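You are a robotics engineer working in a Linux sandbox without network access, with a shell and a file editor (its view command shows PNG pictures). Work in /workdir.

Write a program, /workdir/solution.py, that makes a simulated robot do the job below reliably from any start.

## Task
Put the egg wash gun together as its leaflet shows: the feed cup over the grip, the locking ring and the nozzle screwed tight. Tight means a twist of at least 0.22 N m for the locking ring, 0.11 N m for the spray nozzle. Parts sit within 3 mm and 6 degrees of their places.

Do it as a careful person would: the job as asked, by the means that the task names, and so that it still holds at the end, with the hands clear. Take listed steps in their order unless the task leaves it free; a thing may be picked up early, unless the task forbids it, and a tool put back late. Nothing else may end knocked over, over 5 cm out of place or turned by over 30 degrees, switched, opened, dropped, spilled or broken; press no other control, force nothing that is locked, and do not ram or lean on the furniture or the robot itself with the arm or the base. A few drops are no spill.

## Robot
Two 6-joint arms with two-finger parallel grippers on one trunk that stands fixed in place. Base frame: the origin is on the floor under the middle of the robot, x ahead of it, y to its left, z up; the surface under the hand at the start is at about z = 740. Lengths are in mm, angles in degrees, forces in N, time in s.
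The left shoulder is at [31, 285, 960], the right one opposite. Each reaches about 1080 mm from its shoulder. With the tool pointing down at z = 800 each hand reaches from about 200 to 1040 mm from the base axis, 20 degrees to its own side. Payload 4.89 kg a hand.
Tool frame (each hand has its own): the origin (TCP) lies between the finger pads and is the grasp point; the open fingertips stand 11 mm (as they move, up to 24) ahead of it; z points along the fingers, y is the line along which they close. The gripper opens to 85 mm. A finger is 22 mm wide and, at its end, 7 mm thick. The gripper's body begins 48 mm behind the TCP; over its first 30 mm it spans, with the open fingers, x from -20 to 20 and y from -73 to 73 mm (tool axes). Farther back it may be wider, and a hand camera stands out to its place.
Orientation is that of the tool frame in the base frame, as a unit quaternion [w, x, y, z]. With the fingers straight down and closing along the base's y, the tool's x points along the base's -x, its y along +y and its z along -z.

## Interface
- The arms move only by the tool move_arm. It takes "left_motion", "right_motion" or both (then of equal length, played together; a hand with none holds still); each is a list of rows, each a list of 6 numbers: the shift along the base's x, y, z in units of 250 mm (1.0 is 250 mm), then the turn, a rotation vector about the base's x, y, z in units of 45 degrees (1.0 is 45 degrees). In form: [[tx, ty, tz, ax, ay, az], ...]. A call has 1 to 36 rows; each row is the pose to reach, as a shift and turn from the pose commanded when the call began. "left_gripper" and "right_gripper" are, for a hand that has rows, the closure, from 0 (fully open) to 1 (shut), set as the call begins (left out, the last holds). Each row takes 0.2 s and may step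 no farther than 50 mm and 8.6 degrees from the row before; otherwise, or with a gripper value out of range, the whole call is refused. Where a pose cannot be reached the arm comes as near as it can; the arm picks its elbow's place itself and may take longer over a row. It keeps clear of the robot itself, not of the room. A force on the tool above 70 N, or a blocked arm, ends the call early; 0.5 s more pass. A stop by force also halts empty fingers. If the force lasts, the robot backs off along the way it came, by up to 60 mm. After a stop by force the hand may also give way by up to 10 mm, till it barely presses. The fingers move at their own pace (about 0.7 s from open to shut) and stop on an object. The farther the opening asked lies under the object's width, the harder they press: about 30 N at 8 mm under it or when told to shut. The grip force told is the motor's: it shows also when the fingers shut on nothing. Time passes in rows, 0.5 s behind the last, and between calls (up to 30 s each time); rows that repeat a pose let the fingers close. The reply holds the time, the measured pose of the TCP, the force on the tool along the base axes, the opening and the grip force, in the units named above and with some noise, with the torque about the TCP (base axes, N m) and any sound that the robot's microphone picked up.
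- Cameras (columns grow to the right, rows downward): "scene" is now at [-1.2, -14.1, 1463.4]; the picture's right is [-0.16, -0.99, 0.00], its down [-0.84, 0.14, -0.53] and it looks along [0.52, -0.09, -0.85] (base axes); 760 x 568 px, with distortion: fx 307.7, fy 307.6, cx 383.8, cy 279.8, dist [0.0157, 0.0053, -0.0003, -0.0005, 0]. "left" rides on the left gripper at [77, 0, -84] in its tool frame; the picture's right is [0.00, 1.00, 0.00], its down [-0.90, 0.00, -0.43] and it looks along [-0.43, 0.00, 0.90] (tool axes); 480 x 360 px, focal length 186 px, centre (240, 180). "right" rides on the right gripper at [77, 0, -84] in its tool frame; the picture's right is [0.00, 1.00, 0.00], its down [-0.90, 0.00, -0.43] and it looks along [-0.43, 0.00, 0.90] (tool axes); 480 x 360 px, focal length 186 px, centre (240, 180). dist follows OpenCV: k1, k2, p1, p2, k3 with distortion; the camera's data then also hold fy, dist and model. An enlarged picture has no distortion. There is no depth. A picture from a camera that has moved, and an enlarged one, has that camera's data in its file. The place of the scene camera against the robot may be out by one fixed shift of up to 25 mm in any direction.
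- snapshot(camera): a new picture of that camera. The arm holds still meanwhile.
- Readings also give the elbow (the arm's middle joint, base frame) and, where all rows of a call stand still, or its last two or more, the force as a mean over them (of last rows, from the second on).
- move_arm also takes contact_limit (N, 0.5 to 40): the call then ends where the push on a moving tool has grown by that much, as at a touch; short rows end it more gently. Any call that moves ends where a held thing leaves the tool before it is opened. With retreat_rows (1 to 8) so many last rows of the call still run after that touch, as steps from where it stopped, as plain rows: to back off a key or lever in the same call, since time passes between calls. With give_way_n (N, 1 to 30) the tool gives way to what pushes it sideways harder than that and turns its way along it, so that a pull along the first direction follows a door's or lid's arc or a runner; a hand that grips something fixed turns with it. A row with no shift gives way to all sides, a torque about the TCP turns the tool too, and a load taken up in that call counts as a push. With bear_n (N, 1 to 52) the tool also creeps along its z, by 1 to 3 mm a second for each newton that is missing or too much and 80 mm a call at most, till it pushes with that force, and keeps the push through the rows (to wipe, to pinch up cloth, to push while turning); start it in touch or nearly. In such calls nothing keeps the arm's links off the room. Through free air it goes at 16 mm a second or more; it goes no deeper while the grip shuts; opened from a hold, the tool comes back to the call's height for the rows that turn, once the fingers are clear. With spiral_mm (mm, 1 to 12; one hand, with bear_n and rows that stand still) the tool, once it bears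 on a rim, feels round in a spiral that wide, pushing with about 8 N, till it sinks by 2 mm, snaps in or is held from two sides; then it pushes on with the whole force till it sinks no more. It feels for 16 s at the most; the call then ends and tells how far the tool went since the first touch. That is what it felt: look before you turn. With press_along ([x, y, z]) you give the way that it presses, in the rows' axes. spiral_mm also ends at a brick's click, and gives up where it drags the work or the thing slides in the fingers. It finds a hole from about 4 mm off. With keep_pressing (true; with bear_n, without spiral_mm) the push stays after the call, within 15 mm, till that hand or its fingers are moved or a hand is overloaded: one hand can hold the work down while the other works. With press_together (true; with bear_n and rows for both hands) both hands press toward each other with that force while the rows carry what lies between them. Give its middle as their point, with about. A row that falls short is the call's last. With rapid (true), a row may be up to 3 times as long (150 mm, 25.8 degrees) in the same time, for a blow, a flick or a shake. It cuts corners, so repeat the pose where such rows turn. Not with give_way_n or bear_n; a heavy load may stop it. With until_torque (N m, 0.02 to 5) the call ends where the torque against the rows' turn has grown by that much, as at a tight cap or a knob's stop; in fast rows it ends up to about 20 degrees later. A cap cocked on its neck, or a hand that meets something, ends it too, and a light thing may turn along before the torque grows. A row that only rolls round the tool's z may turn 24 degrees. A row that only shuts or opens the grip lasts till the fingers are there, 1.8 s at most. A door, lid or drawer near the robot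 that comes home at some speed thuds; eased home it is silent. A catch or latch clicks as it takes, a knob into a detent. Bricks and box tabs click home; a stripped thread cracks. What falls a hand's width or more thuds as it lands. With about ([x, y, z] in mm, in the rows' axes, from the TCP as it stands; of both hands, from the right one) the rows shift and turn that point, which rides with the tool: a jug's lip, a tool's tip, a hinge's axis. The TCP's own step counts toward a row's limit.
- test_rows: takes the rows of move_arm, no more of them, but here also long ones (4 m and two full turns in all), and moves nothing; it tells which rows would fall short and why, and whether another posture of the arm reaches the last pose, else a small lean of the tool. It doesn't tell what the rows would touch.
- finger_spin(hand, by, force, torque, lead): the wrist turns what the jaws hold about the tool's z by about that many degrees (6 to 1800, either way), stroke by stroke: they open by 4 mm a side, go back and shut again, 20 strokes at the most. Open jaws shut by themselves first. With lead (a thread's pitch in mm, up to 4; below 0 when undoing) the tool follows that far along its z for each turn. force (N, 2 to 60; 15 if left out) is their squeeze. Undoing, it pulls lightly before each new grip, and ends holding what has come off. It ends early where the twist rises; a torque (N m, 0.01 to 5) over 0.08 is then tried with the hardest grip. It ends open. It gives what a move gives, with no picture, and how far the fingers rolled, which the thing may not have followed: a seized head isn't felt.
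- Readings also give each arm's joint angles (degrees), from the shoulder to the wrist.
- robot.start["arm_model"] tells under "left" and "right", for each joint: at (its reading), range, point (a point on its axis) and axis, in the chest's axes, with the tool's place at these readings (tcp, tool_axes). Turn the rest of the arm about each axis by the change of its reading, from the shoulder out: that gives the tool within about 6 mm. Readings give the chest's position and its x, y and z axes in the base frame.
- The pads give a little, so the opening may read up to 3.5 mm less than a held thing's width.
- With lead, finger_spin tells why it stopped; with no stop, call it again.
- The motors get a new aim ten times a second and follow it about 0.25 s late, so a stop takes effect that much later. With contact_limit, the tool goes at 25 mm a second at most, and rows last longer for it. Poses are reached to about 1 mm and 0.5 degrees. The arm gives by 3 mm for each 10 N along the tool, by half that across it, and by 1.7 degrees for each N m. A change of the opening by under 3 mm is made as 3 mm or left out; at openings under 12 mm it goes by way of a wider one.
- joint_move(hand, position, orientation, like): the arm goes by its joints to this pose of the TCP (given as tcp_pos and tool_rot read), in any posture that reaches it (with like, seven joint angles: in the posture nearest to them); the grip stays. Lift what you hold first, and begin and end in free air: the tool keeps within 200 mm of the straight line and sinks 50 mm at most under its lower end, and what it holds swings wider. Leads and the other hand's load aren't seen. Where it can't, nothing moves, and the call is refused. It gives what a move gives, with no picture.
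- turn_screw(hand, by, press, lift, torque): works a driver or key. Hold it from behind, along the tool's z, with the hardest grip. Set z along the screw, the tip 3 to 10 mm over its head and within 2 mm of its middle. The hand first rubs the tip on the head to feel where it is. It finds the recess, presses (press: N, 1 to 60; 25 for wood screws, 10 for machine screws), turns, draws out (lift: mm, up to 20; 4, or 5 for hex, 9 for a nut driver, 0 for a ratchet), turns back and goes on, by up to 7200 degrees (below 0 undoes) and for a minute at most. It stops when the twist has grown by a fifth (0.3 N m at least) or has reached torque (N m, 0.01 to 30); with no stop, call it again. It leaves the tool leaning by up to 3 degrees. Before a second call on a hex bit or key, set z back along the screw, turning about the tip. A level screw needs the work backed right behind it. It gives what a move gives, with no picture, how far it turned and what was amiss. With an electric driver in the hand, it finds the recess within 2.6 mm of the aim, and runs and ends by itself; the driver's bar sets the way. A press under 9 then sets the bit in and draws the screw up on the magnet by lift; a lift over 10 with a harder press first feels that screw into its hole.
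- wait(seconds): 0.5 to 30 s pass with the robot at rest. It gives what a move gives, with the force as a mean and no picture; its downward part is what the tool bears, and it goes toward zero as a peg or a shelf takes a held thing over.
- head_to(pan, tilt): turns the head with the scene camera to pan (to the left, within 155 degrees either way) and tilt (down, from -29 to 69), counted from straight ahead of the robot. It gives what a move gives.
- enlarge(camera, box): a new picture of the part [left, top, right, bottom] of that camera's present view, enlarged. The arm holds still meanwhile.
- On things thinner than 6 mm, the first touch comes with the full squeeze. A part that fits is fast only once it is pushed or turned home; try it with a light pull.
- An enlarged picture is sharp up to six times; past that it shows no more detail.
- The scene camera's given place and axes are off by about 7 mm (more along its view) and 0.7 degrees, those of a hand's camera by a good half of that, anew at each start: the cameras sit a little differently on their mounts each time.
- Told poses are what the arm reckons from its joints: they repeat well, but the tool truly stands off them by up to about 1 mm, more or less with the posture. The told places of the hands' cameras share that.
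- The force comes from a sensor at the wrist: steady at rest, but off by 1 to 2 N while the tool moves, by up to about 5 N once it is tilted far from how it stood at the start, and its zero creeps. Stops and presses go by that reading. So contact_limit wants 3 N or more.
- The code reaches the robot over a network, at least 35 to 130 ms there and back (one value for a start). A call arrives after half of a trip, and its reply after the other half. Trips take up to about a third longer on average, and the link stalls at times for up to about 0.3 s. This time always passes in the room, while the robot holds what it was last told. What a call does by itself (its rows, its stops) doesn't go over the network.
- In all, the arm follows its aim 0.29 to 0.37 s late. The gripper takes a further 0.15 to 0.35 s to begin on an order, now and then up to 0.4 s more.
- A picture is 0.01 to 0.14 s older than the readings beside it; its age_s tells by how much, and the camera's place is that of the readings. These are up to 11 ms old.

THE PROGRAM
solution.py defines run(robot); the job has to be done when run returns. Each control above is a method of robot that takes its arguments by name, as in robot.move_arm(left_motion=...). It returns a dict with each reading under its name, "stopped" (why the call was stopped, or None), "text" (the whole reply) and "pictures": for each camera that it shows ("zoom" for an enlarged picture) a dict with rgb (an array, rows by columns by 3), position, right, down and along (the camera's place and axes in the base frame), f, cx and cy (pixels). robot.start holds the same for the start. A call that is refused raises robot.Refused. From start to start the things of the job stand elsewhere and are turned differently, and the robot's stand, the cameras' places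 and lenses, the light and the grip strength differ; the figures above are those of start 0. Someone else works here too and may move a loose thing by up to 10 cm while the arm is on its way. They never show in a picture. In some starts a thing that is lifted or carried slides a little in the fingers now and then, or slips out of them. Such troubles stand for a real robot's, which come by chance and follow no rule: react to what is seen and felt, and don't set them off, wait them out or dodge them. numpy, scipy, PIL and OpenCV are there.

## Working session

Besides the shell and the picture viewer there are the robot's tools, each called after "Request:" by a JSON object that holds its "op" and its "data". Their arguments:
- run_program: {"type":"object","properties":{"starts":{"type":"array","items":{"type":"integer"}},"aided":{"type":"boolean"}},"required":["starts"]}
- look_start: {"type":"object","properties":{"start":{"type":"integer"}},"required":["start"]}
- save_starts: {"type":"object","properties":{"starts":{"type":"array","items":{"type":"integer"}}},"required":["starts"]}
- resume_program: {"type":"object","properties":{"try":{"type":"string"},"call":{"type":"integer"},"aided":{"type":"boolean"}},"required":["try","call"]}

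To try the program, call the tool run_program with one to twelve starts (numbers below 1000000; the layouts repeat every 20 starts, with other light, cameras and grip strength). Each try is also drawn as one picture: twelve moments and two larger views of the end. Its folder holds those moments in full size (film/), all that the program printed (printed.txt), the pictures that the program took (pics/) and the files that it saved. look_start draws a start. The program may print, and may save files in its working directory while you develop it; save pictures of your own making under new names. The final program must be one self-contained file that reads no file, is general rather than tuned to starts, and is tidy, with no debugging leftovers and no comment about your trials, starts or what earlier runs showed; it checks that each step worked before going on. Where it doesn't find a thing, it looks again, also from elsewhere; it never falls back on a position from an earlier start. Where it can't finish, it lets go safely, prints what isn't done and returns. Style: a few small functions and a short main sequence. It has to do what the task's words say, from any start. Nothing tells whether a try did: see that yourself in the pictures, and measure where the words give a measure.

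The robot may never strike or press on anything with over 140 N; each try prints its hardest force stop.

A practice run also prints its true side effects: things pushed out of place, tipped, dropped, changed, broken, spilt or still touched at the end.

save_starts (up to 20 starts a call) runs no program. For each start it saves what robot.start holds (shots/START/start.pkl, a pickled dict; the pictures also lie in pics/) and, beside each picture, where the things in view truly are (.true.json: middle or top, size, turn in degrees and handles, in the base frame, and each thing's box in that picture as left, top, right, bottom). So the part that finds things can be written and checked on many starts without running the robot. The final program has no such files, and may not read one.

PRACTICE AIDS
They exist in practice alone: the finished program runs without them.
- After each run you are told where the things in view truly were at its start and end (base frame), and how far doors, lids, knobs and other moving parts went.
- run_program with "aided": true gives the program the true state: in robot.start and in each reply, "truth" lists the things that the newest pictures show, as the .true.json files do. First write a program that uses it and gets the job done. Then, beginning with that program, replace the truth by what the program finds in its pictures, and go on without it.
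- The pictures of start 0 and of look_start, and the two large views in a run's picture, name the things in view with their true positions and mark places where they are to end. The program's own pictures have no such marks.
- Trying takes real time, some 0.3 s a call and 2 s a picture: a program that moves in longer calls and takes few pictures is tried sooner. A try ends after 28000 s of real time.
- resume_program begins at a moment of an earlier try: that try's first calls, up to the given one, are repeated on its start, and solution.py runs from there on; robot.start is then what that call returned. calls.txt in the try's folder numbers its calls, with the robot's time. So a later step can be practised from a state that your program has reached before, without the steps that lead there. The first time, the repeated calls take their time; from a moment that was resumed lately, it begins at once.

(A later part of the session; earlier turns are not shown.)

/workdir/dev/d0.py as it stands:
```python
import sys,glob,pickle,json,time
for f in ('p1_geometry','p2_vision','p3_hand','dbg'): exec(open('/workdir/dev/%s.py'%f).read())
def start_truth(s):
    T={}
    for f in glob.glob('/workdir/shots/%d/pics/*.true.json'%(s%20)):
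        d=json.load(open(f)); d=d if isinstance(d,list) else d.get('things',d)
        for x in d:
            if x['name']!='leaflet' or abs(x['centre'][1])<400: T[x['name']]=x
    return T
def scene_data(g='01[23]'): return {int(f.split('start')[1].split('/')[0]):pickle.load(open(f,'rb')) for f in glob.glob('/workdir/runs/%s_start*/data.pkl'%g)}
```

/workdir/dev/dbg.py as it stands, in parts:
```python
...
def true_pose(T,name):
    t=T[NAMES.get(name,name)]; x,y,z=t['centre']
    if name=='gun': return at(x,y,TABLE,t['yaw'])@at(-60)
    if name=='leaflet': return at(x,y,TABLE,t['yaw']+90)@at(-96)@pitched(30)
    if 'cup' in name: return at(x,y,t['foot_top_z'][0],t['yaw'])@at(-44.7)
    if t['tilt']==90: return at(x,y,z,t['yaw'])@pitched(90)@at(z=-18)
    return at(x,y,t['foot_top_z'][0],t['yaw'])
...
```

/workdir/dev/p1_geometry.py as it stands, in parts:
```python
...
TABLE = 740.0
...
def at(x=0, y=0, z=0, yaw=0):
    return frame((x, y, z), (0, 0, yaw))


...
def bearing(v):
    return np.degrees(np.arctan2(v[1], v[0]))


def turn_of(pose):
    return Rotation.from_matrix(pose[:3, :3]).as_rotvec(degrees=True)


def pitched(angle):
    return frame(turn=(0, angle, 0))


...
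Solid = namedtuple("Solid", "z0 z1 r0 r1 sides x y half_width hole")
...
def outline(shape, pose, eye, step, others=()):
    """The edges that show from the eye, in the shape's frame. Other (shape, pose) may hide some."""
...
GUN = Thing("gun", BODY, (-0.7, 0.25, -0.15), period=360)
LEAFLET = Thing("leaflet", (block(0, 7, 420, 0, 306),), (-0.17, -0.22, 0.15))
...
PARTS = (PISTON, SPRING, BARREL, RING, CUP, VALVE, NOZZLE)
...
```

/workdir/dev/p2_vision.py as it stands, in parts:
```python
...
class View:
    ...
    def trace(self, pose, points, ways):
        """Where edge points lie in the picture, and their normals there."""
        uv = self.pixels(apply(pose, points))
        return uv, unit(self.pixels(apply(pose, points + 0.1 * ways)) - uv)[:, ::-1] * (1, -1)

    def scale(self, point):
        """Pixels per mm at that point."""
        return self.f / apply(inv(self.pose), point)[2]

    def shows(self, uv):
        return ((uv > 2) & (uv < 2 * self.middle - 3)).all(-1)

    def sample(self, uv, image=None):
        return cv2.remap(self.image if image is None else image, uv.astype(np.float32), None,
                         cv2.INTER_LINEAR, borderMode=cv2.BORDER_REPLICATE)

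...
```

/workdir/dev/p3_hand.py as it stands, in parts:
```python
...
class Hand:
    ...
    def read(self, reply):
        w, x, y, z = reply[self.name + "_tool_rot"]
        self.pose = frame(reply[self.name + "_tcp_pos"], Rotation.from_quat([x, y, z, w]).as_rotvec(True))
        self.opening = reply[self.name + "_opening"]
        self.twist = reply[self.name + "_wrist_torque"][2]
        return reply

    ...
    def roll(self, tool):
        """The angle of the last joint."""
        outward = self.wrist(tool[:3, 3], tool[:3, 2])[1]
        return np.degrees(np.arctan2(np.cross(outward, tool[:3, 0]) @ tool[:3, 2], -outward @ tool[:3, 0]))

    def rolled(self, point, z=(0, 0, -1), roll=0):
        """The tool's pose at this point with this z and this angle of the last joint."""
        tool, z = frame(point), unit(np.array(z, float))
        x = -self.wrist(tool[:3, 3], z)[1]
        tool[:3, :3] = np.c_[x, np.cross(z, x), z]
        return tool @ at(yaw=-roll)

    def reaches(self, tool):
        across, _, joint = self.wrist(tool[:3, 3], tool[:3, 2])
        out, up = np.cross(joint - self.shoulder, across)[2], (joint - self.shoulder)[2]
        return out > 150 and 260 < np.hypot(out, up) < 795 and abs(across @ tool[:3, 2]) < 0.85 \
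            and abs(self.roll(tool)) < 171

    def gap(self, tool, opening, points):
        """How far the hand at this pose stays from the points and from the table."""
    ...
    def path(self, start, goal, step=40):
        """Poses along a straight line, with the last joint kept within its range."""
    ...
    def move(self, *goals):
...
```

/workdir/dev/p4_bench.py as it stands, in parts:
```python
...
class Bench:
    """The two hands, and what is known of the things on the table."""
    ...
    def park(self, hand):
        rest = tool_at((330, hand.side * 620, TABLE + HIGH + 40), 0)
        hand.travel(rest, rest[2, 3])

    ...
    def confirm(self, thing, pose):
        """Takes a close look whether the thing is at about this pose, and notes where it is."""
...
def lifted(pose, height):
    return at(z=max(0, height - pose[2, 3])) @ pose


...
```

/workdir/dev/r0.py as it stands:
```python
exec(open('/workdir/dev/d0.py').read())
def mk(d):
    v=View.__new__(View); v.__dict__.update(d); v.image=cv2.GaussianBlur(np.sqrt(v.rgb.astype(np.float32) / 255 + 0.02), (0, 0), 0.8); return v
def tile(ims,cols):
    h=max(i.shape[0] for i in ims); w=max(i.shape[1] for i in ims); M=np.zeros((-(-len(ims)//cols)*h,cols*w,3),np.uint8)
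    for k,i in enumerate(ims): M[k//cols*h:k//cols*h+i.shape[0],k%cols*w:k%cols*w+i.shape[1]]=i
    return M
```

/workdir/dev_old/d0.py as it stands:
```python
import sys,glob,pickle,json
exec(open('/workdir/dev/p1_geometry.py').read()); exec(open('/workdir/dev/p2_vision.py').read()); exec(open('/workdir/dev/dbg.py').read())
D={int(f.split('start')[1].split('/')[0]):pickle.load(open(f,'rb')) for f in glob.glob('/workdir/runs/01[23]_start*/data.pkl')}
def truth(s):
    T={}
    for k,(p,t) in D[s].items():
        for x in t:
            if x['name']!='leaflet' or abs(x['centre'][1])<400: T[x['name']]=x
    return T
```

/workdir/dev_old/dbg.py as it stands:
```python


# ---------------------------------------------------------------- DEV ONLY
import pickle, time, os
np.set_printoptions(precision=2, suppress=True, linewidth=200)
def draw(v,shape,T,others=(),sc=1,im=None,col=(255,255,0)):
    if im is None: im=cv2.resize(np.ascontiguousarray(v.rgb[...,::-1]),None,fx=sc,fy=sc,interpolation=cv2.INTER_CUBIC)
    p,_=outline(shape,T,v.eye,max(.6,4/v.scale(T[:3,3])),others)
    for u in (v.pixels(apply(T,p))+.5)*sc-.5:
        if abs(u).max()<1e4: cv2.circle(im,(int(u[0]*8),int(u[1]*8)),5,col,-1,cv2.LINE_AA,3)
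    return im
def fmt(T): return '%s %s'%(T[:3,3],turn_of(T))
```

View /workdir/m.png

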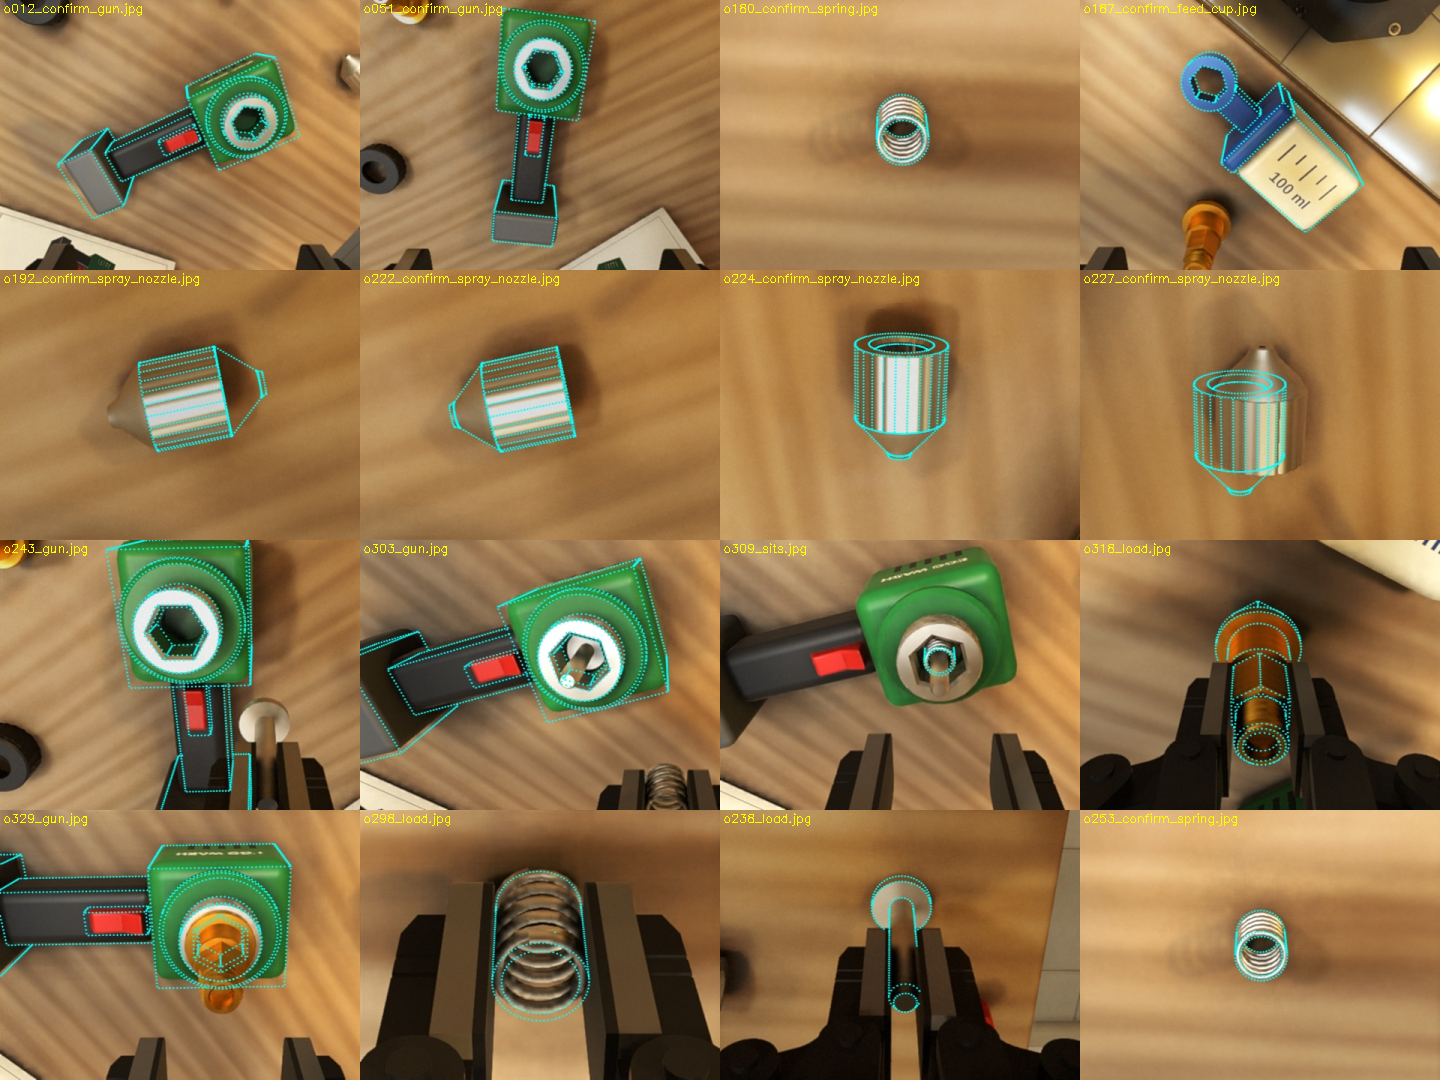

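```bash
cd /workdir; grep "down" runs/016_start60/log.txt | sed 's/.*tool got//' ; tail -3 runs/016_start61/log.txt | cut -c1-400; grep -c . runs/016_start61/calls.txt; cat >> dev/r0.py <<'E'
THINGS={t.name:t for t in PARTS+(GUN,LEAFLET)}
def kept(g):
    for f in sorted(glob.glob('/workdir/runs/'+g)):
        tag,name,d,pose,T=pickle.load(open(f,'rb')); v=mk(d); v.hand=[(tuple(Solid(*s) for s in sh),p) for sh,p in v.hand]
        yield f.split('runs/')[1],THINGS[name],v,pose,T
E
cat > dev/r5.py <<'E'
exec(open('/workdir/dev/r0.py').read())
def scores(v,shape,pose,others):
    sc=v.scale(pose[:3,3]); pts,ways=outline(shape,pose,v.eye,max(.6,3/sc),others); uv,n=v.trace(pose,pts,ways); ok=v.shows(uv); out=[]
    for mm,tol,c in ((.3,.4,.01),(.3,.4,.02),(.3,.4,.04),(.3,.7,.02),(.5,.5,.02),(.5,.5,.04)):
        h=max(1,mm*sc); best=0
        for t in np.linspace(-1,1,5)*max(.7,tol*sc):
            p=(uv+n*t)[None]; a=n[:,::-1]*(1,-1)
            across=norm(v.sample(p+n*h)-v.sample(p-n*h),axis=2); along=norm(v.sample(p+a*h)-v.sample(p-a*h),axis=2)
            best=np.maximum(best,np.maximum(across-2*along,0)/(across+c))
        out.append(best[0][ok].mean())
    return np.array(out)
res={}
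for f,t,v,pose,T in kept('016_*/k*confirm.pkl'):
    G=true_pose(T,t.name); err=norm((G-pose)[:3,3]); good=err<(8 if t is GUN else 3.5)
    res.setdefault((t.name,good),[]).append(scores(v,t.shape,pose,v.hand))
for k in sorted(res): print(k,len(res[k]),np.min(res[k],0) if k[1] else np.max(res[k],0), np.median(res[k],0))
E
python3 dev/r5.py
```

```text
 74.90 want 66.20 [0.6, 0.6, -0.3]
#305 down None 88.60 want 89 [-0.2, -0.6, -0.5]
 76.50 want 76.50 [0.4, 0.0, 0.7]
#162 confirm spray nozzle 0.22 [696.77  33.99 753.9 ] [-65.42  71.68  65.42] T:[516.31  97.26 754.  ] [-17.26  88.79  17.26] t90
#162 candidate spray nozzle 0.21
#166 end T:[461.91 -61.42 740.  ] [ 0.  0. 10.] t0 T:[354.  16. 740.] [  -0.   -0. -113.] t0 T:[613.  77. 740.] [ 0.  0. 24.] t0 T:[564. 165. 740.] [ 0.  0. 26.] t0 T:[413. 108. 740.] [  -0.   -0. -115.] t0 T:[ 384.98 -257.76  740.  ] [ 0.  0. 10.] t0 T:[378. 216. 740.] [  0.   0. -27.] t0 T:[516.31  97.26 754.  ] [-17.26  88.79  17.26] t90
166
('feed cup', np.True_) 2 [0.61 0.56 0.5  0.59 0.58 0.52] [0.62 0.57 0.5  0.6  0.58 0.52]
('gun', np.False_) 1 [0.2  0.18 0.15 0.18 0.18 0.15] [0.2  0.18 0.15 0.18 0.18 0.15]
('gun', np.True_) 7 [0.53 0.48 0.42 0.5  0.48 0.42] [0.6  0.56 0.5  0.58 0.56 0.5 ]
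('locking ring', np.True_) 2 [0.77 0.7  0.61 0.71 0.75 0.67] [0.78 0.72 0.64 0.72 0.77 0.69]
('piston', np.True_) 3 [0.79 0.75 0.69 0.76 0.78 0.73] [0.79 0.75 0.69 0.76 0.79 0.73]
('pump barrel', np.True_) 3 [0.59 0.53 0.45 0.54 0.55 0.48] [0.62 0.57 0.49 0.58 0.59 0.51]
('spray nozzle', np.False_) 29 [0.56 0.5  0.43 0.54 0.56 0.49] [0.29 0.25 0.21 0.28 0.3  0.25]
('spray nozzle', np.True_) 3 [0.56 0.49 0.41 0.53 0.55 0.46] [0.59 0.53 0.46 0.55 0.58 0.51]
('spring', np.True_) 4 [0.66 0.62 0.56 0.7  0.71 0.67] [0.8  0.77 0.71 0.77 0.79 0.74]
('swirl valve', np.True_) 2 [0.82 0.77 0.69 0.76 0.79 0.72] [0.83 0.78 0.71 0.77 0.81 0.74]
```

```bash
cd /workdir; cat > dev/x5.py <<'E'
def run(robot):
    b=Bench(robot); rng=np.random.default_rng(0); out=[]
    for h in b.hands: b.park(h)
    for h in b.hands:
        start=h.rolled((500,h.side*100,TABLE+340)); h.move(start)
        for k in range(260):
            p=np.array([rng.uniform(200,900),rng.uniform(-450,450),TABLE+rng.choice([30,100,180,340])])
            lean=0 if k%3 else rng.choice([15,30,60,75,90]); a=rng.uniform(0,360)
            if lean>40: p[2]=TABLE+160; p[0]=rng.uniform(380,750); p[1]=rng.uniform(-280,280)
            z=(at(yaw=a)@pitched(180-lean))[:3,2]; T=h.rolled(p,z,rng.uniform(-168,168))
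            if not h.reaches(T) or not h.reaches(at(z=100)@T) or h.gap(T,40,np.zeros((1,3)))<3: continue
            top=lifted(T,TABLE+260); P=h.path(start,top); P=[P[i] for i in np.linspace(0,len(P)-1,min(len(P),12)).astype(int)]+[T]
            rows=[[*(q-start)[:3,3]/250,*turn_of(q@inv(start))/45] for q in P]
            try: r=robot.test_rows(**{h.name+'_motion':np.array(rows).tolist()}); t=r['text']
            except robot.Refused as e: t='REFUSED '+str(e)
            out.append((h.name,T,lean,h.roll(T),len(P),t))
        b.park(h)
    pickle.dump(out,open('tr.pkl','wb'))
E
cat dev/p1_geometry.py dev/p2_vision.py dev/p3_hand.py dev/p4_bench.py dev/dbg.py dev/x5.py > solution.py
```

```text
(no output)
```

Request:
{"op": "run_program", "data": {"starts": [62], "aided": true}}

```text
start 62: the program ran to its end; ended at 60 s after 323 calls; force stops 0; side effects: none; picture: runs/017_start62/film.png
truly, at the start (base frame, mm): spray gun body middle [620.0, -38.0, 786.0], turned -61.0 degrees; gun piston middle [725.0, -99.0, 766.0], turned -100.0 degrees; piston spring middle [493.0, -165.0, 750.0], turned -62.0 degrees; pump barrel middle [582.0, 146.0, 776.0], turned 70.0 degrees; feed cup middle [684.0, -242.0, 765.0], turned 96.0 degrees; swirl valve middle [541.0, -181.0, 748.0], turned -82.0 degrees; locking ring middle [472.0, -58.0, 751.0], turned -146.0 degrees; spray nozzle middle [673.0, 180.0, 754.0], turned 160.0 degrees; leaflet middle [888.0, 3.0, 873.0], turned -96.0 degrees; cube tin middle [715.0, -610.0, 767.0], turned -90.0 degrees
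truly, at the end (base frame, mm): spray gun body middle [620.0, -38.0, 786.0], turned -61.0 degrees; gun piston middle [725.0, -99.0, 766.0], turned -100.0 degrees; piston spring middle [493.0, -165.0, 750.0], turned -62.0 degrees; pump barrel middle [582.0, 146.0, 776.0], turned 70.0 degrees; feed cup middle [684.0, -242.0, 765.0], turned 96.0 degrees; swirl valve middle [541.0, -181.0, 748.0], turned -82.0 degrees; locking ring middle [472.0, -58.0, 751.0], turned -146.0 degrees; spray nozzle middle [673.0, 180.0, 754.0], turned 160.0 degrees
```

```bash
cd /workdir; python3 - <<'E'
exec(open('/workdir/dev/d0.py').read())
import collections,re
O=pickle.load(open('runs/017_start62/tr.pkl','rb'))
c=collections.Counter(re.sub(r'[\d.]+','N',o[-1].split('\n')[0])[:150] for o in O); print(c.most_common(4))
ok=c.most_common(1)[0][0]
for o in O:
    if re.sub(r'[\d.]+','N',o[-1].split('\n')[0])[:150]!=ok: print(o[0],o[1][:3,3].round(),o[2],'az %.0f'%bearing(o[1][:2,2]),'roll %.0f'%o[3],o[4],o[-1][:200].replace('\n',' | '))
E
```

```text
[('every row is in reach', 292), ('left hand would fall short: row N, N (row N: joint N at its end (N is at the shoulder); short by N mm and N degrees; another posture of the arm reache', 6), ('right hand would fall short: row N, N (row N: joint N at its end (N is at the shoulder); short by N mm and N degrees; another posture of the arm reach', 4), ('right hand would fall short: row N, N, N (row N: the arm would meet the other arm; short by N mm and N degrees; no clear posture reaches the last pose', 2)]
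left [ 640.  384. 1080.] 0 az 159 roll 153 13 left hand would fall short: row 12, 13 (row 12: joint 6 at its end (1 is at the shoulder); short by 5.0 mm and 31.0 degrees; another posture of the arm reaches the last pose)
left [ 849.  421. 1080.] 15 az -49 roll 162 13 left hand would fall short: row 12, 13 (row 12: joint 6 at its end (1 is at the shoulder); short by 4.0 mm and 22.0 degrees; another posture of the arm reaches the last pose)
left [542. 440. 920.] 0 az 66 roll 156 13 left hand would fall short: row 12, 13 (row 12: joint 6 at its end (1 is at the shoulder); short by 4.0 mm and 28.0 degrees; another posture of the arm reaches the last pose)
left [ 534. -219.  770.] 0 az 26 roll -162 13 left hand would fall short: row 12, 13 (row 12: joint 6 at its end (1 is at the shoulder); short by 3.0 mm and 22.0 degrees; another posture of the arm reaches the last pose)
left [ 203. -159.  920.] 0 az 95 roll 111 12 left hand would fall short: row 11, 12 (row 11: the arm would meet the other arm; short by 29.0 mm and 5.0 degrees; another posture of the arm reaches the last pose)
left [ 574. -301.  770.] 0 az -69 roll -160 13 left hand would fall short: row 12, 13 (row 12: joint 3 at its end (1 is at the shoulder); short by 6.0 mm and 30.0 degrees; another posture of the arm reaches the last pose)
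left [411. -99. 900.] 60 az 47 roll 144 13 left hand would fall short: row 13 (row 13: the arm would meet the other arm; short by 44.0 mm and 0.0 degrees; no clear posture reaches the last pose from here; it does with the tool turned by [-9.0,
left [ 282. -227.  840.] 0 az -70 roll -16 12 left hand would fall short: row 12 (row 12: the arm would meet the other arm; short by 145.0 mm and 0.0 degrees; another posture of the arm reaches the last pose)
left [ 253. -442.  770.] 0 az 105 roll -33 13 left hand would fall short: row 10, 11, 12, 13 (row 10: the arm would meet the other arm; short by 26.0 mm and 3.0 degrees; no clear posture reaches the last pose from here; it does with the tool turn
left [ 235. -210. 1080.] 0 az 24 roll -154 13 left hand would fall short: row 12, 13 (row 12: the arm would meet the other arm; short by 32.0 mm and 239.0 degrees; no clear posture reaches the last pose from here; it does with the tool turned by 
left [403.  57. 900.] 90 az 88 roll -119 13 left hand would fall short: row 12, 13 (row 12: joint 6 at its end (1 is at the shoulder); short by 4.0 mm and 52.0 degrees; another posture of the arm reaches the last pose)
left [ 236. -250.  920.] 15 az 54 roll -126 13 left hand would fall short: row 11, 12, 13 (row 11: the arm would meet the other arm; short by 38.0 mm and 15.0 degrees; no clear posture reaches the last pose from here)
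right [259. 328. 770.] 0 az -75 roll -10 13 right hand would fall short: row 11, 12, 13 (row 11: the arm would meet the other arm; short by 4.0 mm and 0.0 degrees; no clear posture reaches the last pose from here; it does with the tool turned b
right [233. 304. 920.] 0 az -173 roll 154 13 right hand would fall short: row 11, 12, 13 (row 11: the arm would meet the other arm; short by 16.0 mm and 6.0 degrees; no clear posture reaches the last pose from here)
right [365. 324. 920.] 0 az 118 roll 146 13 right hand would fall short: row 12, 13 (row 12: joint 6 at its end (1 is at the shoulder); short by 7.0 mm and 39.0 degrees; another posture of the arm reaches the last pose)
right [272. 324. 840.] 0 az -103 roll -118 13 right hand would fall short: row 12, 13 (row 12: the arm would meet the other arm; short by 26.0 mm and 5.0 degrees; no clear posture reaches the last pose from here; it does with the tool turned by [
right [231. 248. 920.] 0 az -17 roll 163 13 right hand would fall short: row 11, 12, 13 (row 11: joint 6 at its end (1 is at the shoulder); short by 5.0 mm and 39.0 degrees; no clear posture reaches the last pose from here)
right [303. 283. 770.] 0 az -117 roll -166 13 right hand would fall short: row 12, 13 (row 12: the arm would meet the other arm; short by 14.0 mm and 5.0 degrees; another posture of the arm reaches the last pose)
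right [269. 372. 920.] 15 az 126 roll -115 13 right hand would fall short: row 12, 13 (row 12: the arm would meet the other arm; short by 55.0 mm and 9.0 degrees; no clear posture reaches the last pose from here)
right [ 589. -207.  900.] 60 az 124 roll -150 13 right hand would fall short: row 12, 13 (row 12: joint 6 at its end (1 is at the shoulder); short by 3.0 mm and 30.0 degrees; another posture of the arm reaches the last pose)
right [521. 184. 920.] 30 az 59 roll 166 13 right hand would fall short: row 12, 13 (row 12: joint 6 at its end (1 is at the shoulder); short by 3.0 mm and 17.0 degrees; another posture of the arm reaches the last pose)
right [300. 266. 770.] 0 az 91 roll -157 13 right hand would fall short: row 12, 13 (row 12: the arm would meet the other arm; short by 6.0 mm and 2.0 degrees; another posture of the arm reaches the last pose)
right [ 418. -415.  920.] 0 az 171 roll -140 13 right hand would fall short: row 12, 13 (row 12: joint 6 at its end (1 is at the shoulder); short by 7.0 mm and 43.0 degrees; another posture of the arm reaches the last pose)
right [411. -52. 900.] 60 az -47 roll 139 13 right hand would fall short: row 12, 13 (row 12: joint 6 at its end (1 is at the shoulder); short by 3.0 mm and 27.0 degrees; no clear posture reaches the last pose from here; it does with the tool tu
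right [292. 266. 920.] 0 az -68 roll -121 13 right hand would fall short: row 13 (row 13: the arm would meet the other arm; short by 46.0 mm and 0.0 degrees; no clear posture reaches the last pose from here; it does with the tool turned by [-7.0
```

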